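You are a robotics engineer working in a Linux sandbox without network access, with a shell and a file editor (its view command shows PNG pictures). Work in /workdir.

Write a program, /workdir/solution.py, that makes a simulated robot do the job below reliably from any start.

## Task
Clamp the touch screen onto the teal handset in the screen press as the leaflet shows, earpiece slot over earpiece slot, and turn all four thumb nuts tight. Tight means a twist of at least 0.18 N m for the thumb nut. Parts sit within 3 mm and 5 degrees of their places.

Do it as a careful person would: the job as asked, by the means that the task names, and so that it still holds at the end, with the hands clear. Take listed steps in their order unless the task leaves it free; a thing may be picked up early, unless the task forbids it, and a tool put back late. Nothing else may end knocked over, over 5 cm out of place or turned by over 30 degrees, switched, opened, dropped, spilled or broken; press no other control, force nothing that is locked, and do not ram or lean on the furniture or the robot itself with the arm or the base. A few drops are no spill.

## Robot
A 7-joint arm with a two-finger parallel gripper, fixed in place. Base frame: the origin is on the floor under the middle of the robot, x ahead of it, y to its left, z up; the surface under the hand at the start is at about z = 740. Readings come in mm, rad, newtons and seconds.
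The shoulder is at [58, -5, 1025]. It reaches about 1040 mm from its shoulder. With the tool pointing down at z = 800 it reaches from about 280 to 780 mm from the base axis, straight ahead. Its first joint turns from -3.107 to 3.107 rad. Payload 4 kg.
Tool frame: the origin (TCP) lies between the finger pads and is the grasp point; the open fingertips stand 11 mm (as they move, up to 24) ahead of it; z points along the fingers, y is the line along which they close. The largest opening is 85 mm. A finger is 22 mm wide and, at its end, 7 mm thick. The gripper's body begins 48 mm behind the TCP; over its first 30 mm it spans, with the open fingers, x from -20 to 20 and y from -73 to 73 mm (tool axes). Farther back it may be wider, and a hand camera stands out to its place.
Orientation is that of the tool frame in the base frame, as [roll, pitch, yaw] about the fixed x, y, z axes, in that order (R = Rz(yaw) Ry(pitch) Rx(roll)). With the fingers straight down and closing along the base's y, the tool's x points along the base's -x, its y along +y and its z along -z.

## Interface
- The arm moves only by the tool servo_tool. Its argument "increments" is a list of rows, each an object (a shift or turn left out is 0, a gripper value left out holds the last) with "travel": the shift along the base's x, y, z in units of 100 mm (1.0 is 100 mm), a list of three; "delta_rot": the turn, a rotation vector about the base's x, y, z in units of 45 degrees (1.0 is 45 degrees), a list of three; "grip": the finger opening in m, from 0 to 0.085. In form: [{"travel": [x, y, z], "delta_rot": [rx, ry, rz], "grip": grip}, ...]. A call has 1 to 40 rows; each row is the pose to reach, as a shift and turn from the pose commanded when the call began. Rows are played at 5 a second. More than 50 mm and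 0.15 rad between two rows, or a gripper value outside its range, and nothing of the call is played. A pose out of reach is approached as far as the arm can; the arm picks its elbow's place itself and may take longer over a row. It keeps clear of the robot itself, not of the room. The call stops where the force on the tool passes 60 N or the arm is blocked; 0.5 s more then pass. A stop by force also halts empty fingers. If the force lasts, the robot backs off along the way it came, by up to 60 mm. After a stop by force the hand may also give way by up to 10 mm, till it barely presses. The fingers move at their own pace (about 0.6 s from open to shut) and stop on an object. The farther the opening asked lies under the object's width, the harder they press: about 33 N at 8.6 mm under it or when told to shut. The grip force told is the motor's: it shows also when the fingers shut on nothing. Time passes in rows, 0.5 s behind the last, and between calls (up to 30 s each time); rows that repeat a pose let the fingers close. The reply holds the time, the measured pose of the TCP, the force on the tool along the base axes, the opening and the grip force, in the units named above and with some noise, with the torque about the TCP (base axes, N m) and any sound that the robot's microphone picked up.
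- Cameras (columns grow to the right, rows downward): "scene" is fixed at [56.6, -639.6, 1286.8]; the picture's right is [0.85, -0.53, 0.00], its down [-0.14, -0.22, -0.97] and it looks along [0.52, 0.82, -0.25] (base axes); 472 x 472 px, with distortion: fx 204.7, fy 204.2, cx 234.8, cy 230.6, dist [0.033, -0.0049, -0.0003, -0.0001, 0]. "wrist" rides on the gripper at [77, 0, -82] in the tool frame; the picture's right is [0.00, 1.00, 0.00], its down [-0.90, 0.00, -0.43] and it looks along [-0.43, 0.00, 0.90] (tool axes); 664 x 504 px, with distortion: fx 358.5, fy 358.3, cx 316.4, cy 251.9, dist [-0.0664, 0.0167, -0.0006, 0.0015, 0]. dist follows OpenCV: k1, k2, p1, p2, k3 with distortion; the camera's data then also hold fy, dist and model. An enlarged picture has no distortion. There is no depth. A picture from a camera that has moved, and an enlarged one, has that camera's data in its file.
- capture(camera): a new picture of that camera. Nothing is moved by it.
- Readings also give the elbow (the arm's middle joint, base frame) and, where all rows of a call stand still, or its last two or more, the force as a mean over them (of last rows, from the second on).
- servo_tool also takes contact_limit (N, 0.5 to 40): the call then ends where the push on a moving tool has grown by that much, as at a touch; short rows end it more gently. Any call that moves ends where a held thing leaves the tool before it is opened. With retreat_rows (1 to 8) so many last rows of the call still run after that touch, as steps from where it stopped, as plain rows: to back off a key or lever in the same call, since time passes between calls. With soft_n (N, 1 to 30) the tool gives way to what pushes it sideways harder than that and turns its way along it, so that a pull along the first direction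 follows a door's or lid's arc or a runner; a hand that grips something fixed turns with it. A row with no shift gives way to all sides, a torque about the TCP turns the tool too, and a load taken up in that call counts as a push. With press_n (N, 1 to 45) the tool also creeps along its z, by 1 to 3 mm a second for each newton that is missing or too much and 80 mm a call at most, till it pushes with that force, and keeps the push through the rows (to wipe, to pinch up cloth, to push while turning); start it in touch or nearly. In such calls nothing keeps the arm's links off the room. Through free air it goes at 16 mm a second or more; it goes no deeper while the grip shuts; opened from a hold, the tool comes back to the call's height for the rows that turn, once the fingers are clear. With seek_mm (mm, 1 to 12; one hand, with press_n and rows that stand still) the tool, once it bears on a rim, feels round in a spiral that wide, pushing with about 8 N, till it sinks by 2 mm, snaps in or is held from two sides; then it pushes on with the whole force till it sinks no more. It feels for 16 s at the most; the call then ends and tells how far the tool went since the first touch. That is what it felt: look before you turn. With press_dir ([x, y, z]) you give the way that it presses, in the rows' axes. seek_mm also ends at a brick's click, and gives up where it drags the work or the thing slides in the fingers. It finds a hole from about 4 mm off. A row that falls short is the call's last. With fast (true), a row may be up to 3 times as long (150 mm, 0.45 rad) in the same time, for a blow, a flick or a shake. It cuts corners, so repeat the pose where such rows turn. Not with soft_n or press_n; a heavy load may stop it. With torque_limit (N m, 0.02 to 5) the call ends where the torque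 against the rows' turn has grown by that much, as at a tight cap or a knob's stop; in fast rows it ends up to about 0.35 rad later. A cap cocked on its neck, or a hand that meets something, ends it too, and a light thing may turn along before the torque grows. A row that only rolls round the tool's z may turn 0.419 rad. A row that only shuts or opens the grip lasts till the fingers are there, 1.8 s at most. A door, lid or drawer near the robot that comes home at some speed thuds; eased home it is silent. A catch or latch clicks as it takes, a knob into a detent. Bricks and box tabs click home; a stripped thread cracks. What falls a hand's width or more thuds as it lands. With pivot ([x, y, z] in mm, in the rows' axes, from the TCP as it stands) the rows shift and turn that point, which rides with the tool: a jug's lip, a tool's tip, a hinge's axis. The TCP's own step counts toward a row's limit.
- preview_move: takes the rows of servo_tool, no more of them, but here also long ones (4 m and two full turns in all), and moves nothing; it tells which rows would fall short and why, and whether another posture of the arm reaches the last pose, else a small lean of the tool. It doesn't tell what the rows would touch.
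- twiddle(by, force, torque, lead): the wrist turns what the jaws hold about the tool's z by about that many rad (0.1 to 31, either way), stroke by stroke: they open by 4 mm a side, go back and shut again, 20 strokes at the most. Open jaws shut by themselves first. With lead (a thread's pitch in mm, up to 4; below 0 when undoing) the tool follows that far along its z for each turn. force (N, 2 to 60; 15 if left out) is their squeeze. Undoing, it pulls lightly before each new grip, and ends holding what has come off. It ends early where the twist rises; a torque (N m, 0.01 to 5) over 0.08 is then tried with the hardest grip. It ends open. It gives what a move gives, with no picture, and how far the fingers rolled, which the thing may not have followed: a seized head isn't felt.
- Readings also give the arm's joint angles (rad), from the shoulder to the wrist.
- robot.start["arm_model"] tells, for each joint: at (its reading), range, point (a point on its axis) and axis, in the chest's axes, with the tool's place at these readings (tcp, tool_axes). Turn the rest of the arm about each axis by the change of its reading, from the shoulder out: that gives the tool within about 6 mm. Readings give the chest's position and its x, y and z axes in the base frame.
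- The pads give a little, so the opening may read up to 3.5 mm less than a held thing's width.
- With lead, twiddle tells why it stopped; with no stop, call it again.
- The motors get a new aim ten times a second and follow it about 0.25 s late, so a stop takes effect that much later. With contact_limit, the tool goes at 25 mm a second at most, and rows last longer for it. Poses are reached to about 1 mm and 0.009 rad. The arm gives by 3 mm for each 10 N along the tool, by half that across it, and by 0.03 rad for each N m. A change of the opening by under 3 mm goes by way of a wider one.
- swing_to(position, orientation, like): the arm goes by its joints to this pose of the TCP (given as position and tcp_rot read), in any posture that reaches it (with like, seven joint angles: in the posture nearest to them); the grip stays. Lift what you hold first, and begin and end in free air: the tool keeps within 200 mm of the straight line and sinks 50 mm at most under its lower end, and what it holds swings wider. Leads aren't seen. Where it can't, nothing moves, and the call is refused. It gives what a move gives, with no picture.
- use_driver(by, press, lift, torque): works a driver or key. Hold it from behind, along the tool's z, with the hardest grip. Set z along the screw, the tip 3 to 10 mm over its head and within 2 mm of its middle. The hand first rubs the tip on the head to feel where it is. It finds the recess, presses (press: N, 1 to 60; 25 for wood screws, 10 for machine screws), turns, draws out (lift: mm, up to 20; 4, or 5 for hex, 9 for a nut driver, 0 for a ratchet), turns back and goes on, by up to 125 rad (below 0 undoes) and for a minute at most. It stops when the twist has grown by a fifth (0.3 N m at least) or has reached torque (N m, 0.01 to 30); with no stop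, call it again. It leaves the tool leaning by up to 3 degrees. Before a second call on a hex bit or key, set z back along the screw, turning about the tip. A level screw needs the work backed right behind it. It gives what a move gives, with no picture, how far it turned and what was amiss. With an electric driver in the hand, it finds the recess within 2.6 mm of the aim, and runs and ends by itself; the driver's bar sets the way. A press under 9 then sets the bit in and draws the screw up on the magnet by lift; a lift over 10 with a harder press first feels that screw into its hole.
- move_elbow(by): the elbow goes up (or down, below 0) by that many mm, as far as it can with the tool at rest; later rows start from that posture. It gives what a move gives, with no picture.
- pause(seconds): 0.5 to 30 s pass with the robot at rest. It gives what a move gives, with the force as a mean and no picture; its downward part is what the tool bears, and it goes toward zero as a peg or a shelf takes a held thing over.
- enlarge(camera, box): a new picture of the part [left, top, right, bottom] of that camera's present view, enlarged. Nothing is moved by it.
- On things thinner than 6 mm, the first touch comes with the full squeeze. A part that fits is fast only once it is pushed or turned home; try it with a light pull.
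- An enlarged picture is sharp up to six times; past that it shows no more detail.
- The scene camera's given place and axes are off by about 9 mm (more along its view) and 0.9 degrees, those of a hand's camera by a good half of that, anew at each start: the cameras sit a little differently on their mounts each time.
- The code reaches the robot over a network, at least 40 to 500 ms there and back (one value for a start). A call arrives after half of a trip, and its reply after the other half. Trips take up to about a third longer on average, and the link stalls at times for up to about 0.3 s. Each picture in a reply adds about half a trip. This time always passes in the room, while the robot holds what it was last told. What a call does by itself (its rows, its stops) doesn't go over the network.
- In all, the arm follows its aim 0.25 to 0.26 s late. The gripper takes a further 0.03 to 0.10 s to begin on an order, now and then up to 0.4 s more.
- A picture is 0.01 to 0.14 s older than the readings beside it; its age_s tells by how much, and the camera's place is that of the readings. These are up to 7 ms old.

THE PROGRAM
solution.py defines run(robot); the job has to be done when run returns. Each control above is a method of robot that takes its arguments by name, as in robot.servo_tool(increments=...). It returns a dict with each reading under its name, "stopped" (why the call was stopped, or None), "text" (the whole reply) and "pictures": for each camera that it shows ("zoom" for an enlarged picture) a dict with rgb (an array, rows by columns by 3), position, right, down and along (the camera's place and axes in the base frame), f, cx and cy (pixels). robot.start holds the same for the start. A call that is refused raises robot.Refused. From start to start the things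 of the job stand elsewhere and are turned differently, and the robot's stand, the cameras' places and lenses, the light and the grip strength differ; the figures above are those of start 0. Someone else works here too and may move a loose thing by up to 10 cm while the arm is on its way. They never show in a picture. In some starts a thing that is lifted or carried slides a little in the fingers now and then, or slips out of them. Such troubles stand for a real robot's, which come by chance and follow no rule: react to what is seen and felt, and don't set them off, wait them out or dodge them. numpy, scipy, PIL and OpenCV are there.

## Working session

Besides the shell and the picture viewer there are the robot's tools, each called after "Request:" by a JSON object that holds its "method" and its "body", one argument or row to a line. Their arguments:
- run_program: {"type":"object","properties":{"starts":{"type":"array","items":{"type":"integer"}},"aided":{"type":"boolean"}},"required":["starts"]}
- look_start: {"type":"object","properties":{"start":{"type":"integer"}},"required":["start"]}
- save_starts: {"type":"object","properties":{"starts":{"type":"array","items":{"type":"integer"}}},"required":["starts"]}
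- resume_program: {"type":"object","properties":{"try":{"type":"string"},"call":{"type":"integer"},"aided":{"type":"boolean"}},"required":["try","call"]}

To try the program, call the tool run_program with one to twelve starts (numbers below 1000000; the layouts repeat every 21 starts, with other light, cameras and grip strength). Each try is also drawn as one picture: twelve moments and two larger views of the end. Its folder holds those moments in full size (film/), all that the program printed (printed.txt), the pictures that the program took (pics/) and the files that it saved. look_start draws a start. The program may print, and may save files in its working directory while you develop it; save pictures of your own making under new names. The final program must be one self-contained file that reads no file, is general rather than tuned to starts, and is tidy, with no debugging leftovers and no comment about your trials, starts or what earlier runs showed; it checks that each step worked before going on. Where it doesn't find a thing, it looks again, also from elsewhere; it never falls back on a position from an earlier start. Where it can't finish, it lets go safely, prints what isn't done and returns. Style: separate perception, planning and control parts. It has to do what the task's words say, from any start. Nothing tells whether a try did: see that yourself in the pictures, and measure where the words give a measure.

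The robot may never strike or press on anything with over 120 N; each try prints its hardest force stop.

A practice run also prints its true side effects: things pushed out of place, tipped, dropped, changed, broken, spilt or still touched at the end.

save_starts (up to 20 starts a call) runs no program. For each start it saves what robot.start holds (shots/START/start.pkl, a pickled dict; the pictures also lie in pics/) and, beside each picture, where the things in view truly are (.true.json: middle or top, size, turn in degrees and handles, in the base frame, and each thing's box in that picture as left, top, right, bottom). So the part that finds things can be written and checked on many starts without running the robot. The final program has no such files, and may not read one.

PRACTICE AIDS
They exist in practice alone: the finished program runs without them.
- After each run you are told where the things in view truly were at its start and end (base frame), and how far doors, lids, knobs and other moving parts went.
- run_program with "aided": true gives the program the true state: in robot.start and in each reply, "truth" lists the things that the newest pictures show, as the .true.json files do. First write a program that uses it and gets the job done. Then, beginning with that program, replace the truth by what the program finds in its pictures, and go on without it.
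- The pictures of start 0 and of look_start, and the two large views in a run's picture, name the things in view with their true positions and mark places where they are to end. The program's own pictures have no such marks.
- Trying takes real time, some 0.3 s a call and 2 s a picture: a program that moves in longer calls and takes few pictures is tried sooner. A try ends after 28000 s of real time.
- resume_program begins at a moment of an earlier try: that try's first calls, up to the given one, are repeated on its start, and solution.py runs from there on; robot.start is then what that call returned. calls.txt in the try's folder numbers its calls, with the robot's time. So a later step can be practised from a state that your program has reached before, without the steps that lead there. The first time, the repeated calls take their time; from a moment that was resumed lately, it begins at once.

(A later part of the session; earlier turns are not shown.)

Request:
{"method": "run_program", "body": {
  "starts": [47,65,67,69,70,71,72],
  "aided": true
}}

```text
start 47: the program ran to its end; ended at 1612 s after 1019 calls; force stops 0; side effects: none; picture: runs/033_start47/film.png
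truly, at the start (base frame, mm): press base middle [330.0, 514.0, 779.0], turned 150.0 degrees; alignment mould middle [658.0, 261.0, 759.0], turned -161.0 degrees; glued teal handset middle [77.0, 616.0, 756.0], turned -43.0 degrees; touch screen middle [21.0, 555.0, 754.0], turned -43.0 degrees; silicone pad middle [190.0, 738.0, 756.0], turned -43.0 degrees; pressure plate middle [134.0, 677.0, 758.0], turned -43.0 degrees; clamp bar middle [325.0, 149.0, 746.0], turned -133.0 degrees; clamp bar middle [144.0, 411.0, 746.0], turned 175.0 degrees; nylon collar middle [469.0, 51.0, 748.0], turned -7.0 degrees; nylon collar middle [390.0, 316.0, 749.0], turned 18.0 degrees; nylon collar middle [481.0, 293.0, 749.0], turned -69.0 degrees; nylon collar middle [319.0, 237.0, 749.0], turned 102.0 degrees; thumb nut middle [548.0, 388.0, 751.0], turned -132.0 degrees; thumb nut middle [418.0, 351.0, 751.0], turned 142.0 degrees; thumb nut middle [287.0, 338.0, 746.0], turned -169.0 degrees; thumb nut middle [537.0, 69.0, 746.0], turned 84.0 degrees
truly, at the end (base frame, mm): press base middle [330.0, 513.0, 779.0], turned 150.0 degrees; alignment mould middle [330.0, 513.0, 770.0], turned -30.0 degrees; glued teal handset middle [330.0, 513.0, 767.0], turned 150.0 degrees; touch screen middle [330.0, 512.0, 772.0], turned 150.0 degrees; silicone pad middle [330.0, 513.0, 776.0], turned -30.0 degrees; pressure plate middle [330.0, 513.0, 784.0], turned -30.0 degrees; clamp bar middle [297.0, 532.0, 795.0], turned -30.0 degrees; clamp bar middle [363.0, 494.0, 795.0], turned 150.0 degrees; nylon collar middle [324.0, 576.0, 805.0], turned 178.0 degrees; thumb nut middle [389.0, 538.0, 817.0], turned 47.0 degrees; thumb nut middle [271.0, 487.0, 816.0], turned -118.0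 degrees; thumb nut middle [337.0, 449.0, 816.0], turned -40.0 degrees; thumb nut middle [324.0, 577.0, 816.0], turned -133.0 degrees; layer parts board middle [101.0, 642.0, 746.0], turned -43.0 degrees; clamp parts board middle [491.0, 251.0, 742.0], turned -45.0 degrees; leaflet middle [560.0, 707.0, 873.0], turned -52.0 degrees
1425 job done [69.93, 70.12, 69.88, 69.81]
1464 nut 1 -0.44(z816) 0.14:-0.42(6)S 0.21:-0.14(6)S 0.28:0.00(6)S 0.36:0.00(6)S 0.45:0.00(6)
1519 nut 2 -0.58(z817) 0.14:0.00(7)S 0.21:0.00(7)S 0.28:0.00(7)S 0.36:0.00(7) 0.45:0.00(7)
1568 nut 3 -0.49(z817) 0.14:-0.49(7)S 0.21:-0.30(7)S 0.28:-0.02(6)S 0.36:-0.00(6)S 0.45:-0.00(6)
1606 nut 4 -0.66(z816) 0.14:-0.65(6)S 0.21:-0.63(6)S 0.28:-0.52(6)S 0.36:-0.00(6)S 0.45:-0.00(6)
1612 The screen is clamped and all four nuts are tight.

start 65: the program ran to its end; ended at 1112 s after 619 calls; force stops 0; side effects: none; picture: runs/033_start65/film.png
truly, at the start (base frame, mm): press base middle [388.0, 457.0, 779.0], turned 134.0 degrees; alignment mould middle [656.0, 269.0, 759.0], turned 123.0 degrees; glued teal handset middle [95.0, 594.0, 756.0], turned -54.0 degrees; touch screen middle [28.0, 545.0, 754.0], turned -54.0 degrees; silicone pad middle [229.0, 692.0, 756.0], turned -54.0 degrees; pressure plate middle [162.0, 643.0, 758.0], turned -54.0 degrees; clamp bar middle [230.0, 347.0, 746.0], turned 27.0 degrees; clamp bar middle [362.0, 215.0, 751.0], turned 73.0 degrees; nylon collar middle [360.0, 115.0, 744.0], turned 77.0 degrees; nylon collar middle [441.0, 71.0, 748.0], turned 15.0 degrees; nylon collar middle [431.0, 318.0, 744.0], turned -134.0 degrees; nylon collar middle [552.0, 390.0, 749.0], turned 121.0 degrees; thumb nut middle [279.0, 197.0,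 746.0], turned -133.0 degrees; thumb nut middle [516.0, 17.0, 747.0], turned 167.0 degrees; thumb nut middle [586.0, 446.0, 746.0], turned 11.0 degrees; thumb nut middle [581.0, 39.0, 746.0], turned -29.0 degrees
truly, at the end (base frame, mm): press base middle [388.0, 457.0, 779.0], turned 134.0 degrees; alignment mould middle [388.0, 457.0, 770.0], turned -46.0 degrees; glued teal handset middle [388.0, 456.0, 767.0], turned 134.0 degrees; touch screen middle [389.0, 457.0, 772.0], turned 134.0 degrees; silicone pad middle [388.0, 457.0, 777.0], turned -46.0 degrees; pressure plate middle [389.0, 457.0, 785.0], turned -46.0 degrees; clamp bar middle [361.0, 484.0, 796.0], turned -46.0 degrees; clamp bar middle [414.0, 430.0, 796.0], turned 134.0 degrees; nylon collar middle [378.0, 394.0, 806.0], turned 137.0 degrees; nylon collar middle [398.0, 520.0, 806.0], turned 33.0 degrees; thumb nut middle [495.0, 204.0, 758.0], turned -65.0 degrees; thumb nut middle [324.0, 448.0, 822.0], turned 144.0 degrees; thumb nut middle [586.0, 446.0, 746.0], turned 11.0 degrees; thumb nut middle [581.0, 39.0, 746.0], turned -29.0 degrees; clamp parts board middle [527.0, 216.0, 742.0], turned -45.0 degrees; orange cloth middle [771.0, 388.0, 757.0], its own corners [[777.0, 356.0, 741.0], [843.0, 333.0, 741.0], [828.0, 359.0, 767.0], [775.0, 373.0, 800.0]], 16% lying open
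684 Setback: the nut has left the fingers.
699 The nut is not where it was expected; looking for it.
772 Setback: the nut has left the fingers.
1109 Stopping: a step has failed too often.
1112 Not done: nut 2, nut 3, nut 4, tightening the nuts.

start 67: the program ran to its end; ended at 1874 s after 1111 calls; force stops 0; side effects: none; picture: runs/033_start67/film.png
truly, at the start (base frame, mm): press base middle [344.0, 442.0, 779.0], turned -1.0 degrees; alignment mould middle [712.0, 419.0, 758.0], turned 157.0 degrees; glued teal handset middle [161.0, 674.0, 756.0], turned -42.0 degrees; touch screen middle [106.0, 612.0, 754.0], turned -42.0 degrees; silicone pad middle [271.0, 798.0, 756.0], turned -42.0 degrees; pressure plate middle [216.0, 736.0, 758.0], turned -42.0 degrees; clamp bar middle [470.0, 303.0, 751.0], turned 115.0 degrees; clamp bar middle [584.0, 526.0, 750.0], turned -44.0 degrees; nylon collar middle [552.0, 361.0, 749.0], turned -105.0 degrees; nylon collar middle [680.0, 168.0, 744.0], turned -91.0 degrees; nylon collar middle [689.0, 316.0, 749.0], turned -133.0 degrees; nylon collar middle [454.0, 173.0, 744.0], turned -43.0 degrees; thumb nut middle [610.0, 338.0, 751.0], turned -85.0 degrees; thumb nut middle [610.0, 268.0, 751.0], turned 138.0 degrees; thumb nut middle [518.0, 250.0, 751.0], turned 87.0 degrees; thumb nut middle [553.0, 192.0, 751.0], turned -28.0 degrees
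truly, at the end (base frame, mm): press base middle [340.0, 441.0, 779.0], turned -1.0 degrees; alignment mould middle [340.0, 441.0, 770.0], turned 179.0 degrees; glued teal handset middle [340.0, 440.0, 767.0], turned -1.0 degrees; touch screen middle [340.0, 440.0, 772.0], turned -1.0 degrees; silicone pad middle [340.0, 440.0, 776.0], turned -1.0 degrees; pressure plate middle [340.0, 440.0, 784.0], turned 179.0 degrees; clamp bar middle [377.0, 440.0, 795.0], turned 179.0 degrees; clamp bar middle [302.0, 442.0, 795.0], turned -1.0 degrees; nylon collar middle [378.0, 389.0, 806.0], turned -68.0 degrees; nylon collar middle [301.0, 390.0, 806.0], turned -89.0 degrees; nylon collar middle [303.0, 493.0, 805.0], turned -8.0 degrees; thumb nut middle [303.0, 493.0, 816.0], turned 3.0 degrees; thumb nut middle [301.0, 389.0, 817.0], turned -50.0 degrees; thumb nut middle [379.0, 492.0, 816.0], turned -153.0 degrees; thumb nut middle [377.0, 388.0, 816.0], turned 104.0 degrees; clamp parts board middle [563.0, 321.0, 742.0], turned -45.0 degrees
1697 job done [70.09, 70.01, 69.81, 70.04]
1734 nut 1 -0.70(z817) 0.14:-0.03(6)S 0.21:-0.03(6)S 0.28:-0.00(6)S 0.36:-0.00(6)S 0.45:-0.00(6)S
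1776 nut 2 -0.70(z817) 0.14:-0.00(7)S 0.21:-0.00(7)S 0.28:-0.00(7)S 0.36:-0.00(7)S 0.45:-0.00(7)
1822 nut 3 -0.61(z816) 0.14:-0.63(6)S 0.21:-0.61(6)S 0.28:-0.59(6)S 0.36:-0.54(6)S 0.45:0.02(6)S
1867 nut 4 -0.68(z817) 0.14:-0.73(7)S 0.21:-0.72(7)S 0.28:-0.65(7)S 0.36:0.00(6)S 0.45:-0.00(6)S
1874 The screen is clamped and all four nuts are tight.

start 69: the program ran to its end; ended at 271 s after 183 calls; force stops 0; side effects: none; picture: runs/033_start69/film.png
truly, at the start (base frame, mm): press base middle [426.0, 501.0, 779.0], turned 36.0 degrees; alignment mould middle [767.0, 88.0, 754.0], turned -144.0 degrees; glued teal handset middle [175.0, 589.0, 756.0], turned -49.0 degrees; touch screen middle [113.0, 534.0, 754.0], turned -49.0 degrees; silicone pad middle [299.0, 698.0, 756.0], turned -49.0 degrees; pressure plate middle [237.0, 644.0, 758.0], turned -49.0 degrees; clamp bar middle [595.0, 317.0, 751.0], turned -147.0 degrees; clamp bar middle [267.0, 380.0, 746.0], turned 41.0 degrees; nylon collar middle [729.0, 214.0, 749.0], turned -10.0 degrees; nylon collar middle [334.0, 319.0, 744.0], turned 53.0 degrees; nylon collar middle [513.0, 307.0, 749.0], turned 105.0 degrees; nylon collar middle [512.0, 132.0, 749.0], turned 46.0 degrees; thumb nut middle [350.0, 195.0, 746.0], turned 104.0 degrees; thumb nut middle [464.0, 266.0, 749.0], turned -73.0 degrees; thumb nut middle [601.0, 147.0, 751.0], turned -164.0 degrees; thumb nut middle [595.0, 486.0, 746.0], turned 93.0 degrees
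truly, at the end (base frame, mm): press base middle [426.0, 501.0, 779.0], turned 36.0 degrees; alignment mould middle [514.0, 421.0, 762.0], turned -151.0 degrees; glued teal handset middle [175.0, 589.0, 756.0], turned -49.0 degrees; touch screen middle [113.0, 534.0, 754.0], turned -49.0 degrees; silicone pad middle [299.0, 698.0, 756.0], turned -49.0 degrees; pressure plate middle [237.0, 644.0, 758.0], turned -49.0 degrees; clamp bar middle [595.0, 317.0, 751.0], turned -147.0 degrees; clamp bar middle [267.0, 380.0, 746.0], turned 41.0 degrees; nylon collar middle [729.0, 214.0, 749.0], turned -10.0 degrees; nylon collar middle [334.0, 319.0, 744.0], turned 53.0 degrees; nylon collar middle [513.0, 307.0, 749.0], turned 105.0 degrees; nylon collar middle [512.0, 132.0, 749.0], turned 46.0 degrees; thumb nut middle [350.0, 195.0, 746.0], turned 104.0 degrees; thumb nut middle [464.0, 266.0, 749.0], turned -73.0 degrees; thumb nut middle [601.0, 147.0, 751.0], turned -164.0 degrees; thumb nut middle [599.0, 476.0, 749.0], turned 77.0 degrees
142 Setback: the mould has left the fingers.
152 The mould is not where it was expected; looking for it.
167 Setback: the hand can't get at the mould.
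177 Setback: the hand can't get at the mould.
189 Setback: the hand can't get at the mould.
201 Setback: the hand can't get at the mould.
213 Setback: the hand can't get at the mould.
225 Setback: the hand can't get at the mould.
239 Setback: the hand can't get at the mould.
253 Setback: the hand can't get at the mould.
265 Setback: the hand can't get at the mould.
265 Stopping: a step has failed too often.
271 Not done: the mould on its pins, the handset in the mould, the screen in the mould, the pad in the mould, the plate in the mould, clamp bar 1, clamp bar 2, collar 1, collar 2, collar 3, collar 4, nut 1, nut 2, nut 3, nut 4, tightening the nuts.

start 70: the program ran to its end; ended at 1685 s after 1124 calls; force stops 0; side effects: none; picture: runs/033_start70/film.png
truly, at the start (base frame, mm): press base middle [463.0, 484.0, 781.0], turned -144.0 degrees; alignment mould middle [679.0, 351.0, 759.0], turned 86.0 degrees; glued teal handset middle [111.0, 652.0, 756.0], turned -52.0 degrees; touch screen middle [45.0, 600.0, 754.0], turned -52.0 degrees; silicone pad middle [241.0, 755.0, 756.0], turned -52.0 degrees; pressure plate middle [176.0, 703.0, 758.0], turned -52.0 degrees; clamp bar middle [394.0, 277.0, 751.0], turned -36.0 degrees; clamp bar middle [468.0, 289.0, 751.0], turned -45.0 degrees; nylon collar middle [595.0, 240.0, 749.0], turned -99.0 degrees; thumb nut middle [358.0, 364.0, 746.0], turned 40.0 degrees; thumb nut middle [465.0, 167.0, 751.0], turned -31.0 degrees; thumb nut middle [397.0, 170.0, 746.0], turned -27.0 degrees; thumb nut middle [266.0, 317.0, 746.0], turned -59.0 degrees; layer parts board middle [138.0, 673.0, 746.0], turned -52.0 degrees
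truly, at the end (base frame, mm): press base middle [462.0, 485.0, 781.0], turned -146.0 degrees; alignment mould middle [462.0, 486.0, 771.0], turned 34.0 degrees; glued teal handset middle [462.0, 486.0, 768.0], turned -146.0 degrees; touch screen middle [462.0, 485.0, 773.0], turned -146.0 degrees; silicone pad middle [462.0, 486.0, 778.0], turned -146.0 degrees; pressure plate middle [462.0, 486.0, 786.0], turned -146.0 degrees; clamp bar middle [430.0, 465.0, 797.0], turned 34.0 degrees; clamp bar middle [493.0, 508.0, 797.0], turned 35.0 degrees; nylon collar middle [522.0, 465.0, 808.0], turned -18.0 degrees; nylon collar middle [401.0, 508.0, 806.0], turned 21.0 degrees; thumb nut middle [522.0, 465.0, 819.0], turned 68.0 degrees; thumb nut middle [460.0, 422.0, 819.0], turned 111.0 degrees; thumb nut middle [464.0, 551.0, 817.0], turned 172.0 degrees; thumb nut middle [401.0, 508.0, 817.0], turned 35.0 degrees; clamp parts board middle [527.0, 286.0, 742.0], turned -45.0 degrees; layer parts board middle [138.0, 673.0, 746.0], turned -52.0 degrees
253 Setback: the pad has left the fingers.
266 The pad is not where it was expected; looking for it.
328 Setback: the plate has left the fingers.
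341 The plate is not where it was expected; looking for it.
1542 job done [69.93, 70.11, 69.78, 70.12]
1571 nut 1 -0.75(z819) 0.14:-0.09(9)S 0.21:-0.02(9)S 0.28:-0.02(9)S 0.36:-0.00(9)S 0.45:-0.00(9)S
1605 nut 2 -0.65(z817) 0.14:0.00(7)S 0.21:0.00(7)S 0.28:0.00(7)S 0.36:0.00(7)S 0.45:0.00(7)S
1648 nut 3 -0.70(z819) 0.14:-0.72(9)S 0.21:-0.72(9)S 0.28:-0.68(9)S 0.36:-0.31(9)S 0.45:0.00(9)S
1679 nut 4 -0.68(z817) 0.14:-0.70(7)S 0.21:-0.70(7)S 0.28:-0.66(7)S 0.36:-0.03(7)S 0.45:0.00(7)S
1685 The screen is clamped and all four nuts are tight.

start 71: the program ran to its end; ended at 1655 s after 987 calls; force stops 0; side effects: none; picture: runs/033_start71/film.png
truly, at the start (base frame, mm): press base middle [440.0, 418.0, 779.0], turned -129.0 degrees; alignment mould middle [671.0, 377.0, 758.0], turned 125.0 degrees; glued teal handset middle [154.0, 616.0, 756.0], turned -41.0 degrees; touch screen middle [99.0, 554.0, 754.0], turned -41.0 degrees; silicone pad middle [263.0, 742.0, 756.0], turned -41.0 degrees; pressure plate middle [208.0, 679.0, 758.0], turned -41.0 degrees; clamp bar middle [467.0, 290.0, 751.0], turned -45.0 degrees; clamp bar middle [467.0, 202.0, 751.0], turned 116.0 degrees; nylon collar middle [660.0, 250.0, 749.0], turned -111.0 degrees; nylon collar middle [591.0, 197.0, 749.0], turned -91.0 degrees; nylon collar middle [200.0, 398.0, 744.0], turned 74.0 degrees; nylon collar middle [547.0, 257.0, 749.0], turned 168.0 degrees; thumb nut middle [350.0, 307.0, 746.0], turned 103.0 degrees; thumb nut middle [672.0, 18.0, 746.0], turned 179.0 degrees; thumb nut middle [810.0, 234.0, 746.0], turned -35.0 degrees; thumb nut middle [666.0, 167.0, 749.0], turned -45.0 degrees
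truly, at the end (base frame, mm): press base middle [439.0, 419.0, 779.0], turned -129.0 degrees; alignment mould middle [439.0, 419.0, 770.0], turned -129.0 degrees; glued teal handset middle [440.0, 419.0, 767.0], turned -129.0 degrees; touch screen middle [440.0, 419.0, 772.0], turned -129.0 degrees; silicone pad middle [440.0, 419.0, 776.0], turned 51.0 degrees; pressure plate middle [439.0, 419.0, 784.0], turned -129.0 degrees; clamp bar middle [462.0, 448.0, 795.0], turned -129.0 degrees; clamp bar middle [415.0, 389.0, 795.0], turned 51.0 degrees; nylon collar middle [503.0, 416.0, 805.0], turned -89.0 degrees; nylon collar middle [375.0, 422.0, 805.0], turned 68.0 degrees; nylon collar middle [456.0, 357.0, 805.0], turned -176.0 degrees; thumb nut middle [455.0, 357.0, 816.0], turned -164.0 degrees; thumb nut middle [375.0, 422.0, 816.0], turned -85.0 degrees; thumb nut middle [503.0, 416.0, 816.0], turned 89.0 degrees; thumb nut middle [423.0, 481.0, 817.0], turned 166.0 degrees; clamp parts board middle [562.0, 251.0, 742.0], turned -45.0 degrees
1496 job done [70.04, 70.12, 70.08, 70.13]
1533 nut 1 -0.72(z817) 0.14:-0.52(6)S 0.21:-0.00(6)S 0.28:0.03(6)S 0.36:0.03(6)S 0.45:0.03(6)S
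1575 nut 2 -0.70(z817) 0.14:0.00(7)S 0.21:0.02(7)S 0.28:0.03(7)S 0.36:0.03(7)S 0.45:0.03(7)S
1613 nut 3 -0.35(z816) 0.14:-0.33(6)S 0.21:-0.33(6)S 0.28:-0.31(6)S 0.36:-0.00(6)S 0.45:-0.00(6)S
1650 nut 4 -0.40(z816) 0.14:-0.40(6)S 0.21:-0.37(6)S 0.28:-0.35(6)S 0.36:-0.33(6)S 0.45:-0.00(6)S
1655 The screen is clamped and all four nuts are tight.

start 72: the program ran to its end; ended at 1154 s after 708 calls; force stops 0; side effects: none; picture: runs/033_start72/film.png
truly, at the start (base frame, mm): press base middle [403.0, 377.0, 779.0], turned 44.0 degrees; alignment mould middle [805.0, 323.0, 758.0], turned -32.0 degrees; glued teal handset middle [210.0, 618.0, 756.0], turned -44.0 degrees; touch screen middle [152.0, 559.0, 754.0], turned -44.0 degrees; silicone pad middle [326.0, 737.0, 756.0], turned -44.0 degrees; pressure plate middle [268.0, 678.0, 758.0], turned -44.0 degrees; clamp bar middle [537.0, 290.0, 751.0], turned -45.0 degrees; clamp bar middle [505.0, 145.0, 749.0], turned -135.0 degrees; nylon collar middle [549.0, 358.0, 744.0], turned 156.0 degrees; nylon collar middle [393.0, 212.0, 744.0], turned 136.0 degrees; nylon collar middle [638.0, 418.0, 749.0], turned 54.0 degrees; nylon collar middle [657.0, 16.0, 744.0], turned 22.0 degrees; thumb nut middle [610.0, 295.0, 751.0], turned 170.0 degrees; thumb nut middle [684.0, 202.0, 751.0], turned 84.0 degrees; thumb nut middle [610.0, 547.0, 746.0], turned -92.0 degrees
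truly, at the end (base frame, mm): press base middle [402.0, 378.0, 779.0], turned 44.0 degrees; alignment mould middle [403.0, 378.0, 770.0], turned 43.0 degrees; glued teal handset middle [403.0, 378.0, 767.0], turned 43.0 degrees; touch screen middle [403.0, 378.0, 772.0], turned 43.0 degrees; silicone pad middle [403.0, 378.0, 777.0], turned 43.0 degrees; pressure plate middle [402.0, 378.0, 785.0], turned -137.0 degrees; clamp bar middle [374.0, 352.0, 796.0], turned 44.0 degrees; clamp bar middle [430.0, 404.0, 796.0], turned 43.0 degrees; nylon collar middle [394.0, 442.0, 806.0], turned -172.0 degrees; nylon collar middle [339.0, 390.0, 806.0], turned 164.0 degrees; nylon collar middle [410.0, 315.0, 806.0], turned 53.0 degrees; nylon collar middle [465.0, 367.0, 806.0], turned 59.0 degrees; thumb nut middle [394.0, 442.0, 822.0], turned 92.0 degrees; thumb nut middle [411.0, 314.0, 822.0], turned -9.0 degrees; thumb nut middle [206.0, 510.0, 758.0], turned 128.0 degrees; thumb nut middle [339.0, 389.0, 822.0], turned 139.0 degrees
286 Setback: the pad has left the fingers.
299 The pad is not where it was expected; looking for it.
783 Setback: the press is not where it was.
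824 Setback: the nut has left the fingers.
838 The nut is not where it was expected; looking for it.
945 Setback: the nut has left the fingers.
960 The nut is not where it was expected; looking for it.
1042 Setback: the fingers met something beside the nut.
1054 Setback: the hand can't get at the nut.
1081 Setback: the fingers met something beside the nut.
1092 Setback: the hand can't get at the nut.
1115 Setback: the fingers met something beside the nut.
1126 Setback: the hand can't get at the nut.
1151 Setback: the fingers met something beside the nut.
1151 Stopping: a step has failed too often.
1154 Not done: nut 4, tightening the nuts.
```

View /workdir/runs/033_start69/film.png

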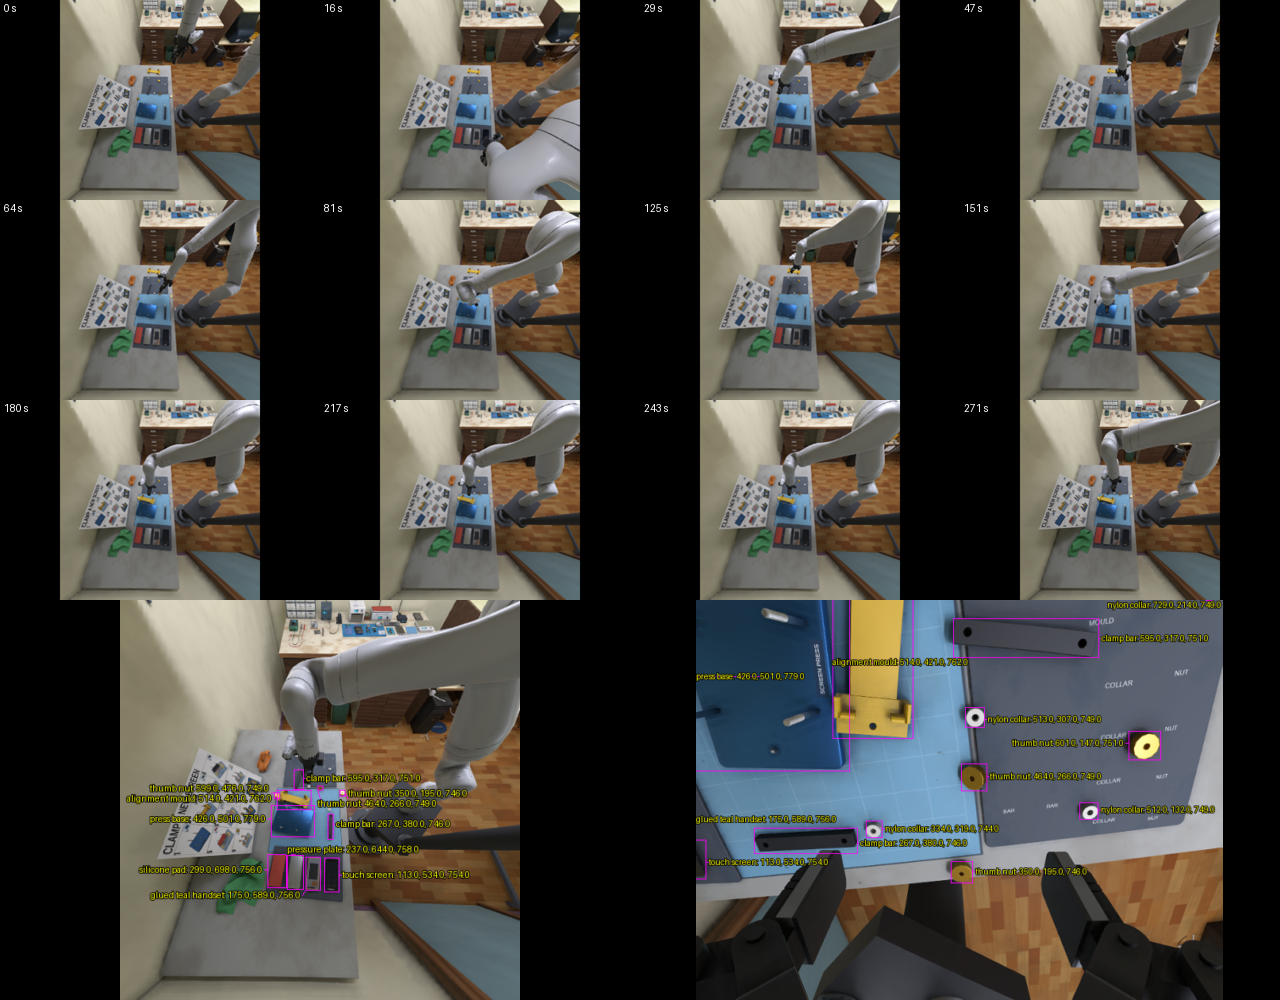

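```bash
cd /workdir; cat src/n_plan.py
```

```text
@dataclass(eq=False)
class Seat:
    """A part's place in the base's frame, and the height at which it meets what guides it there."""
    shape: Shape
    T: np.ndarray
    entry: float
    label: str


def leaflet_steps():
    """The seats in the order of the leaflet."""
    seats = [Seat(MOULD, pose(UP * 16), 24, "the mould on its pins")]
    seats += [Seat(shape, pose(UP * z), 44, f"the {shape.name} in the mould")
              for shape, z in ((HANDSET, 24), (SCREEN, 31), (PAD, 34), (PLATE, 40))]
    seats += [Seat(BAR, flat_pose(x, 0, 50, np.pi / 2), STUD_TOP, f"clamp bar {k}") for k, x in ((1, 38), (2, -38))]
    return seats + [Seat(shape, flat_pose(x, y, z), STUD_TOP, f"{shape.name} {k}")
                    for shape, z in ((COLLAR, 62), (NUT, 71)) for k, (x, y) in enumerate(STUDS, 1)]


def equal_poses(shape, T):
    """The poses that look the same as this one."""
    count = 24 if shape.round else shape.symmetry
    return [spun(T, 2 * np.pi * k / count) for k in range(count)]


def nearest_equal(shape, place, T):
    """Of the poses in which a part fills a place, the one nearest to a pose."""
    if shape.round:
        return pose(place[:3, 3], turn(swing(T[:3, 2], place[:3, 2])) @ T[:3, :3])
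    return min(equal_poses(shape, place), key=lambda equal: gap(equal, T)[1])


def fills(part, place):
    """Whether a part lies in a place, well within what the job allows. A nut may be anywhere on the thread."""
    if part.shape is NUT:
        place = place @ pose(UP * np.clip((inverse(place) @ part.T)[2, 3], -1, 6.5))
    distance, angle = gap(part.T, nearest_equal(part.shape, place, part.T))
    return distance < 2.2 and angle < (5 if part.shape.round else 3) * DEG


def hand_pose(shape, middle, underside, heading, pitch):
    """The tool pose that grips a part at a point, with the fingers closing level across the heading."""
    R = turn(UP * heading) @ turn([0, pitch, 0]) @ downward(0)
    anchor = np.array([7 * np.tanh(pitch / 0.35), 0, fingertip(shape.grip_width) - 4])
    slope = abs(np.sin(pitch))
    lowest = underside + shape.grip_height - (4 * slope if shape.size[2] < 8 else 0)
    height = lowest + slope * (11 - abs(anchor[0])) + 4 * np.cos(pitch)
    return pose(np.r_[middle[:2], height] - R @ anchor, R)


def touches(tool, opening, tops, margin):
    """Whether the hand, coming down to a pose, passes within a margin of things whose tops are these points."""
    lowest = apply(tool, hand_corners(opening))[:, 2].min()
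    tops = tops[(tops[:, 2] > lowest - margin) & (np.linalg.norm(tops[:, :2] - tool[:2, 3], axis=1) < 150)]
    local, below = apply(inverse(tool), tops), -1e5 * tool[2, :3]
    return len(tops) > 0 and any(solid.hides(local, below, margin).any() for solid in hand_solids(opening))


def crowding(tool, opening, tops, bench, least):
    """A cost for how closely the hand passes other things; infinite under the least margin."""
    corners = apply(tool, hand_corners(opening))
    palm = min(apply(tool, solid.corners)[:, 2].min() for solid in PALM)
    if bench.intrusion(corners) > -6 or palm < bench.table + 22 or touches(tool, opening, tops, least):
        return np.inf
    return 0.8 * touches(tool, opening, tops, least + 2.5)


def release_height(shape, held, target):
    """How far over its target a part has to be let go for the fingertips to stay off what it is to lie on."""
    tip, y = fingertip(shape.grip_width), shape.grip_width / 2
    tips = apply(target @ inverse(held), at_height(box(-11, 11, -y, y), tip))
    return max(Part(shape, target).bottom + 0.4 - tips[:, 2].min(), 0.0)


def release_opening(shape):
    return shape.grip_width + 9


def placing_cost(shape, held, target, tops, bench):
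    """The cost of setting a held part down at a target from above."""
    tool, bottom = shifted(target @ inverse(held), UP * release_height(shape, held, target)), Part(shape, target).bottom
    cost = max(strain(tool), strain(shifted(tool, UP * (bench.table + STUD_TOP + 15 - bottom))))
    if np.isfinite(cost):
        cost += crowding(tool, release_opening(shape), tops[tops[:, 2] > bottom + 1], bench, 4.0)
    return cost


def can_place(shape, held, target, bench):
    """Whether a planned placing is still possible with the part as it now lies in the fingers."""
    tool, opening = shifted(target @ inverse(held), UP * release_height(shape, held, target)), release_opening(shape)
    tops = bench.tops()
    return (stretch(tool) < REACH + 5 and bench.intrusion(apply(tool, hand_corners(opening))) < 0
            and not touches(tool, opening, tops[tops[:, 2] > target[2, 3] + 1], 1.5))


@dataclass
class Grasp:
    tool: np.ndarray
    opening: float
    held: np.ndarray  # the part in the tool frame, squared by the pads
    cost: float
    target: np.ndarray = None


PITCHES = np.radians([0, 6, -6, 11, -11, 16, -16, 21, -21, 27, -27, 33, -33, 39, -39, 46, -46, 53, -53, 60, -60])


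def grasps(part, pitches, exact):
    """The grasps that the arm can reach. Exact ones leave the part as it lies; others may let the pads square it."""
    shape, T = part.shape, part.T
    level = abs(T[2, 2])
    first = np.arctan2(T[1, 2], T[0, 2]) if shape.round and level < 0.98 else yaw_of(T)
    headings = first + np.linspace(0, 2 * np.pi, 24 if shape.round else 2, endpoint=False)
    skews = [0] if shape.round or exact else np.radians([0, 7, -7, 14, -14])
    offsets = [0] if shape.round else [0, 8, -8, 16, -16, 24, -24]
    for heading, skew, offset in itertools.product(headings, skews, offsets):
        across = turn(UP * (heading + skew))[:, 1]
        roll = abs(across @ T[:3, 2])
        if (exact and (roll > 0.06 or tilt_of(T) > 7 * DEG)) or (shape.round and roll > 0.2):
            continue
        if shape.round:
            x = unit(np.cross(across, T[:3, 2]))
            squared = pose(T[:3, 3], np.c_[x, np.cross(T[:3, 2], x), T[:3, 2]])
        else:
            squared = turned_about(T, part.middle, swing(T[:3, 1], across * np.sign(across @ T[:3, 1])))
        middle = part.middle + offset * T[:3, 0]
        underside = middle[2] - (shape.size[1] / 2 if level < 0.5 else shape.size[2] / 2 * level)
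        width = (shape.grip_width + 22 * abs(np.sin(skew))) / np.cos(skew)
        width += 0 if shape.round else roll * shape.size[2]
        for pitch in pitches:
            tool = hand_pose(shape, middle, underside, heading + skew, pitch)
            if stretch(tool) < REACH:
                cost = max(strain(tool), strain(shifted(tool, UP * 55)))
                cost += (offset / 20) ** 2 + (skew / 0.12) ** 2 + (5 * roll if shape.round else 0)
                if np.isfinite(cost):
                    for slack, extra in ((13, 0.0), (7, 0.7)):
                        yield Grasp(tool, width + slack, inverse(tool) @ squared, cost + extra)


def plan_transfer(part, targets, bench, exact, pitches=PITCHES):
    """The best grasp of a part together with one of its targets; None if there is no way."""
    tops, standing = bench.tops(), bench.tops(but=part)
    best, known = None, {}
    for grasp in sorted(grasps(part, pitches, exact), key=lambda g: g.cost):
        if best is not None and grasp.cost >= best.cost:
            break
        key = grasp.held.round(2).tobytes()
        if key not in known:
            known[key] = best_target(part.shape, grasp.held, targets, standing, bench)
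        cost, grasp.target = known[key]
        grasp.cost += cost
        if grasp.cost < (np.inf if best is None else best.cost):
            grasp.cost += crowding(grasp.tool, grasp.opening, tops, bench, 1.2)
            if grasp.cost < (np.inf if best is None else best.cost):
                best = grasp
    return best


def best_target(shape, held, targets, tops, bench):
    """The cheapest of the targets for a held part, after its cost."""
    best = (np.inf, None)
    for least, target in sorted(((strain(T @ inverse(held)), T) for T in targets), key=lambda pair: pair[0]):
        if least >= best[0]:
            break
        best = min(best, (placing_cost(shape, held, target, tops, bench), target), key=lambda pair: pair[0])
    return best


def parking_places(shape, bench, count=24):
    """Level poses on plain, free parts of the table, within easy reach."""
    others = KDTree(np.vstack([part.skin[:, :2] for part in bench.parts]))
    half = shape.size[:2] / 2 + (14 if shape.round else np.array([8, 14]))
    footprint = at_height(patch(box(-half[0], half[0], -half[1], half[1]), 5), 0)
    places = []
    for azimuth, distance in itertools.product(np.arange(-20, 100, 2.5) * DEG, range(380, 661, 20)):
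        for yaw in [0] if shape.round else np.radians([45, 90, 135]):
            T = flat_pose(*from_polar(azimuth, distance, 0)[:2, 3], bench.table, azimuth + yaw)
            points = apply(T, footprint)
            if bench.floor_plan.distance(points).max() < 0:
                room = others.query(points[:, :2], distance_upper_bound=30)[0].min()
                if room > 6:
                    colours = bench.mosaic.colour[bench.mosaic.cells(points)]
                    spread = np.ptp(np.percentile(colours, (2, 98), axis=0), axis=0).max() / (colours.mean() + 20)
                    places.append((spread + 0.01 * max(30 - room, 0) + abs(distance - 540) / 2000, T))
    places = [T for _, T in sorted(places, key=lambda pair: pair[0])]
    if shape.round:
        return [T for place in places[:12:3] for T in equal_poses(shape, place)]
    return [spun(T, flip) for T in places[:count // 2] for flip in (0, np.pi)]


def rim_places(shape, places):
    """Poses on the rim at the places, from which a second grasp can set a round part upright."""
    rims = [shape.on_rim(T) for T in places if abs(wrap(yaw_of(T) - bearing(T[:3, 3])[0])) < 80 * DEG]
    return [spun(T, flip) for T in rims for flip in (0, np.pi)]


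@dataclass
class Stroke:
    """How the hand turns a nut: its lean, and the headings (in the seat's frame) that it turns from and to."""
    pitch: float
    start: float
    end: float

    def tool(self, nut, heading):
        return nut @ hand_pose(NUT, np.zeros(3), 0, heading, self.pitch)

    def beginning(self, angle):
        """The heading from which to turn by an angle, or as far as one stroke goes."""
        return min((self.start + self.end + angle) / 2, self.start)

    def heading(self, nut, tool):
        middle = (self.start + self.end) / 2
        return middle + wrap(yaw_of(inverse(nut) @ tool) - middle)


def plan_stroke(seat, bench):
    """The longest clockwise stroke at a seat with the least lean; None if the seat is out of reach."""
    headings = bearing(seat[:3, 3])[0] - yaw_of(seat) + np.linspace(2.05, -2.05, 83)
    for pitch in -np.radians([0, 6, 11, 16, 21, 27]):
        tools = [Stroke(pitch, 0, 0).tool(seat, heading) for heading in headings]
        free = [np.isfinite(strain(T, REACH - 10)) and bench.intrusion(apply(T, hand_corners(40))) < -6 for T in tools]
        run = max((list(group) for good, group in itertools.groupby(range(len(free)), free.__getitem__) if good),
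                  key=len, default=[0])
        if headings[run[0]] - headings[run[-1]] > 1.9:
            return Stroke(pitch, headings[run[0]], headings[run[-1]])
    return None
```

```bash
cd /workdir; cat src/t_scout.py src/e_know.py
```

```text
class Scout:
    """Carries the camera about to find and measure things, and keeps what is known of the bench up to date."""

    AREA = (-250, -450), (980, 980)

    def __init__(self, arm, bench):
        self.arm, self.bench = arm, bench
        self.base_in_doubt = False

    def views_from(self, poses, points=None):
        views = []
        for T in poses:
            self.arm.travel(T, self.bench, grip=85)
            views.append(self.arm.look(points))
        return views

    def survey(self, wanted):
        """Calibrates the camera on the whole table, and finds the table's height, the leaflet and the parts."""
        bench, rig = self.bench, self.arm.rig
        rounds = [self.views_from(poses) for poses in survey_poses(rig.mount, bench.table)]
        views = sum(rounds, [])
        points = calibrate(views, rig, bench.table)
        if len(points) < 300:
            raise Setback("the pictures show too little of the table")
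        bench.table = table_height(points, bench.table)
        bench.leaflet = find_leaflet(rounds[1], bench.table)
        self.take_stock(wanted, views)
        if len(bench.loose) < 4:
            raise Setback("hardly any part is in sight")
        bench.floor_plan = Solid.prism(np.vstack([part.corners[:, :2] for part in bench.loose]), 0, 2000)

    def take_stock(self, wanted, views):
        self.bench.mosaic = Mosaic(views, *self.AREA, self.bench.table + 15)
        self.bench.loose = []
        self.bench.loose = self.bench.recognise(wanted, [self.bench.mosaic], views)

    def search_about(self, shape, point):
        """What looks like a part of this shape round a point, on the table and on top of the press."""
        bench = self.bench
        poses = viewpoints(point, self.arm.rig.mount, bench.table + 190, [(50, -80), (50, 80), (-60, 80), (-60, -80)])
        views = self.views_from(poses)
        on_press = bench.base is not None and np.linalg.norm(bench.base.middle[:2] - point[:2]) < 300
        mosaics = [Mosaic(views, point[:2] - 230, point[:2] + 230, bench.table + height)
                   for height in ((15, 30, 45, 60, 75) if on_press else (15,))]
        return bench.recognise({shape: 4}, mosaics, views)

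    def search_all(self, shape, wanted, shift):
        """Takes stock anew, from places a shift further round the shoulder. Returns what looks like this shape."""
        bench = self.bench
        over, out, near, _ = survey_poses(self.arm.rig.mount, bench.table)
        views = self.views_from([turned_about(T, SHOULDER, UP * shift) for T in over + out + near])
        self.take_stock({**wanted, shape: wanted[shape] + 3}, views)
        found = [part for part in bench.loose if part.shape is shape]
        bench.loose = [part for part in bench.loose if part.shape is not shape]
        return found

    def suspects(self, shape, wanted):
        """Where a loose part of this shape may be: where one was seen, then round there, then anywhere."""
        bench = self.bench
        for part in [part for part in bench.loose if part.shape is shape]:
            bench.loose.remove(part)
            yield part
            print(f"The {shape.name} is not where it was expected; looking for it.")
            yield from self.search_about(shape, part.middle)
        for shift in (9, -9, 4, -14, 14):
            yield from self.search_all(shape, wanted, shift * DEG)
            if bench.base is not None:
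                yield from self.search_about(shape, bench.base.middle)

    def inspect(self, part):
        """A sighting of a part from two near places."""
        height = max(self.bench.table + (180 if part.shape is BASE else 125), part.middle[2] + 85)
        poses = viewpoints(part.middle, self.arm.rig.mount, height, [(0, -60), (0, 60)])
        poses.sort(key=lambda T: gap(T, self.arm.aim)[0])
        return examine(part, self.views_from(poses, part.corners), self.bench.around(part))

    def locate(self, shape, wanted):
        """A loose part of this shape, measured from near."""
        for part in self.suspects(shape, wanted):
            sighting = self.inspect(part)
            known = [other for other in self.bench.parts if other.shape is shape]
            if sighting.sure and not any(coincide(sighting.part, other) for other in known):
                self.bench.loose.insert(0, sighting.part)
                return sighting.part
        raise Failure(f"the {shape.name} can't be found")

    def locate_base(self, wanted):
        bench = self.bench
        if bench.base is not None:
            bench.loose.insert(0, bench.base)
            bench.base = None
        bench.base, self.base_in_doubt = self.locate(BASE, {**wanted, BASE: 1}), False
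        bench.loose.remove(bench.base)

    def track_press(self, load=None):
        """Measures the base and the mould anew from where the camera is."""
        bench = self.bench
        view = self.arm.look(bench.base.corners)
        extra = [] if load is None else [Part(load.shape, view.tool @ load.T)]
        slide, riders = (4, 4, 0.05, 0.0005, 0.0005, 0.05), bench.press[1:] + extra
        base = fit(BASE, bench.base.T, [view], 2.0, slide, riders)
        if base.support < 0.5:
            moved = fit(BASE, bench.base.T, [view], 7.0, slide, riders)
            base = moved if moved.support > base.support + 0.04 else base
        if base.support < 0.32:
            raise Setback("the press is not where it was")
        bench.base.T = base.T
        if 0 < len(bench.built) < 5:
            _, mould, *layers = bench.press
            play = (0.5, 0.5, 0.05, 0.0005, 0.0005, 0.006)
            found = fit(MOULD, mould.T, [view], 1.2, play, [bench.base] + layers + extra)
            if found.support > 0.42:
                bench.built[0].T = inverse(base.T) @ found.T

    def sight_on_stud(self, T):
        """A sighting, from where the camera is, of a nut on its stud at about this pose."""
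        view = self.arm.look(apply(T, NUT.corners))
        others = [part for part in self.bench.press if part.shape is not NUT or gap(part.T, T)[0] > 20]
        return surest(sight(NUT, T @ flat_pose(0, 0, z, yaw), [view], others, 2.0, slack=(0.3, 0.3, 3, 0.01, 0.01, 0.3))
                      for z in (0, -2.5, 2.5) for yaw in (0, np.pi / 12))

    def sight_in_seat(self, shape, T):
        """A sighting, from where the camera is, of a part that was let go of in the press at this pose."""
        if shape is NUT:
            return self.sight_on_stud(T)
        view = self.arm.look(apply(T, shape.corners))
        return sight(shape, T, [view], self.bench.press, 2.0, slack=(3, 3, 3, 0.03, 0.03, 0.05))

    def place_of(self, seat):
        """Where a seat is now. The layers go by the mould, which has some play on its pins."""
        bench = self.bench
        if seat.shape in (HANDSET, SCREEN, PAD, PLATE):
            mould = nearest_equal(MOULD, bench.built[0].T, pose())
            return bench.base.T @ flat_pose(*mould[:2, 3], 0, yaw_of(mould)) @ seat.T
        return bench.base.T @ seat.T


def share_of(tints, colours):
    return np.any([tint.holds(colours) for tint in tints], axis=0).mean()


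def likeness(shape, T, views, others=()):
    """How well the views show a part's colours at a pose, from 0 to 1."""
    shares = []
    for spots, tints in shape.marks:
        spots = apply(T, spots)
        colours = np.vstack([view.colours(spots[view.sees(spots, others)]) for view in views])
        if len(colours) > 4:
            shares.append(share_of(tints, colours))
    return np.prod(shares) if shares else 0.0


def best_views(part, views, count):
    """The views that show a part whole, from near and from above."""
    def merit(view):
        sight = view.camera[:3, 3] - part.middle
        return view.sees(part.corners).mean() ** 3 * sight[2] ** 2 / np.linalg.norm(sight) ** 3

    ranked = sorted(((merit(view), k) for k, view in enumerate(views)), reverse=True)
    return [views[k] for score, k in ranked[:count] if score > 0.15 * ranked[0][0]]


def either_way(shape, T):
    """The pose and, for a part whose ends differ, the same end for end."""
    return [T, spun(T, np.pi)] if shape.symmetry == 1 or shape is BASE else [T]


@dataclass
class Sighting:
    part: Part
    support: float
    likeness: float

    @property
    def merit(self):
        return self.support * min(1.0, 0.3 + self.likeness)

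    @property
    def sure(self):
        return self.support > 0.38 and self.likeness > 0.3


def sight(shape, start, views, others, reach, **options):
    result = fit(shape, start, views, reach, others=others, **options)
    return Sighting(Part(shape, result.T), result.support, likeness(shape, result.T, views, others))


def surest(sightings):
    return max(sightings, key=lambda sighting: sighting.merit)


def examine(part, views, others):
    """How a part lies, from close views of its place: flat, unless a tipped pose explains them better."""
    shape, top = part.shape, UP * part.shape.size[2]
    T = part.T @ OVERTURNED if shape is NUT and part.T[2, 2] < 0 else part.T
    level = turned_about(T, apply(T, top), swing(T[:3, 2], UP))
    rigid = (10, 10, 10, 0.002, 0.002 if shape.round else 0.1, 0.5)
    flat = surest(sight(shape, start, views, others, 3.5, slack=rigid) for start in either_way(shape, level))
    T = flat.part.T
    flat = surest([flat] + [sight(shape, shifted(T, UP * z), views, others, 1.5, slack=rigid) for z in (-2.5, 2.5)])
    if shape.round:
        tips = at_height(np.vstack([circle(18 * DEG, sides=4), circle(33 * DEG, sides=8)]), 0)
    else:
        tips = np.outer([20 * DEG, -20 * DEG], T[:3, 0]) if shape is BAR else []
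    tipped = surest(sight(shape, start, views, others, 2.5) for start in (part.T, flat.part.T))
    upward = unit(np.mean([view.camera[:3, 3] for view in views], axis=0) - T[:3, 3])
    for rise in (0, 6, -4, 11):
        if rise == 0 or max(flat.merit, tipped.merit) < (0.6 if shape.round else 0.5):
            starts = [shifted(turned_about(T, apply(T, top), tip), rise * upward) for tip in tips]
            tipped = surest([tipped] + [sight(shape, start, views, others, 2.5) for start in starts])
    tipped = surest([tipped, sight(shape, tipped.part.T, views, others, 1.5)])
    slight = tipped.part.T[:3, 2] @ flat.part.T[:3, 2] > np.cos(3.2 * DEG)
    best = tipped if tipped.merit > flat.merit + (0.08 if slight else 0.025) else flat
    if shape is NUT:
        best = surest([best] + [sight(NUT, other.part.T @ OVERTURNED, views, others, 1.5) for other in (flat, tipped)])
    return best


def coincide(a, b):
    """Whether two sightings claim the same surface."""
    return any(np.mean(KDTree(p.skin).query(q.skin)[0] < 6) > 0.3 for p, q in ((a, b), (b, a)))


def candidate_sightings(shape, mosaic, views, bench):
    spots, tints = shape.marks[0]
    for T in mosaic.candidates(shape, 25 if shape.round else 6):
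        if share_of(tints, mosaic.colour[mosaic.cells(apply(T, spots))]) > 0.3:
            part = Part(shape, T)
            near, beside = best_views(part, views, 5), bench.around(part)
            if near:
                yield surest(sight(shape, start, near, beside, 5, slack=(6, 6, 10, 0.2, 0.2, 0.2), finest=0.6)
                             for start in either_way(shape, T))


def fallen_sightings(shape, mosaic, views, bench):
    """Sightings of a round part on its rim, at patches of its colour that no known part explains."""
    yaws = np.arange(0, 360 if shape is NUT else 180, 30) * DEG
    for place in mosaic.blobs(shape, 8) if shape.round else []:
        starts = [shape.on_rim(flat_pose(*place, mosaic.z - shape.radius - 2, yaw)) for yaw in yaws]
        part = Part(shape, starts[0])
        near, beside = best_views(part, views, 5), bench.around(part)
        if len(near) > 1 and not any(coincide(part, other) for other in beside):
            rough = [fit(shape, start, near[:3], 4, (8, 8, 8, 0.2, 0.2, 0.2), beside, finest=1.4) for start in starts]
            yield surest(sight(shape, result.T, near, beside, 1.6, finest=0.6)
                         for result in sorted(rough, key=lambda result: -result.support)[:3])


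def neighbours(part, parts):
    return [other for other in parts if other is not part
            and np.linalg.norm(other.middle - part.middle) < other.shape.radius + part.shape.radius + 90]


@dataclass
class Bench:
    """What is known of the workplace."""
    table: float
    leaflet: Leaflet = None
    mosaic: Mosaic = None
    base: Part = None
    loose: list = field(default_factory=list)
    built: list = field(default_factory=list)  # parts in the press, with poses in the base's frame
    bumps: list = field(default_factory=list)  # points at which the fingertips met something unseen
    floor_plan: Solid = None  # the part of the table that is known to be there

    @property
    def press(self):
        if self.base is None:
            return []
        return [self.base] + [Part(part.shape, self.base.T @ part.T) for part in self.built]

    @property
    def parts(self):
        return self.press + self.loose

    def around(self, part):
        """The things that may hide some of a part; a base carries what is built on it."""
        if part.shape is BASE:
            return neighbours(part, self.loose) + [Part(rider.shape, part.T @ rider.T) for rider in self.built]
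        return neighbours(part, self.parts)

    def tops(self, but=None):
        """Points on the tops of all that is in the hand's way."""
        return np.vstack([np.zeros((0, 3)), *self.bumps] + [part.skin for part in self.parts if part is not but])

    def intrusion(self, points):
        return -np.inf if self.leaflet is None else self.leaflet.intrusion(points)

    def has_room(self, part):
        """Whether a part can be where it seems: about the work, not afloat, and not in the table, leaflet or press."""
        sunk = any(solid.distance(apply(inverse(other.T), part.corners)).min() < -3
                   for other in self.press for solid in other.shape.solids)
        astray = self.floor_plan is not None and self.floor_plan.distance(part.middle) > 130
        on_press = self.base is not None and np.linalg.norm(part.middle[:2] - self.base.middle[:2]) < 150
        resting = -8 < part.bottom - self.table < (STUD_TOP + 15 if on_press else 30)
        return resting and not sunk and not astray and self.intrusion(part.middle) < -8

    def recognise(self, wanted, mosaics, views):
        """The parts that best explain the views: at most the wanted number of each shape, the surest first."""
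        known, found = self.parts, []
        searches = itertools.product((candidate_sightings, fallen_sightings), wanted, mosaics)
        sightings = [sighting for search, shape, mosaic in searches for sighting in search(shape, mosaic, views, self)]
        for sighting in sorted(sightings, key=lambda s: -s.merit):
            part = sighting.part
            if (sighting.merit > (0.25 if part.shape.round else 0.34) and sighting.likeness > 0.3
                    and sum(other.shape is part.shape for other in found) < wanted[part.shape]
                    and self.has_room(part)
                    and not any(coincide(part, other) for other in neighbours(part, known + found))):
                found.append(part)
        return found
```

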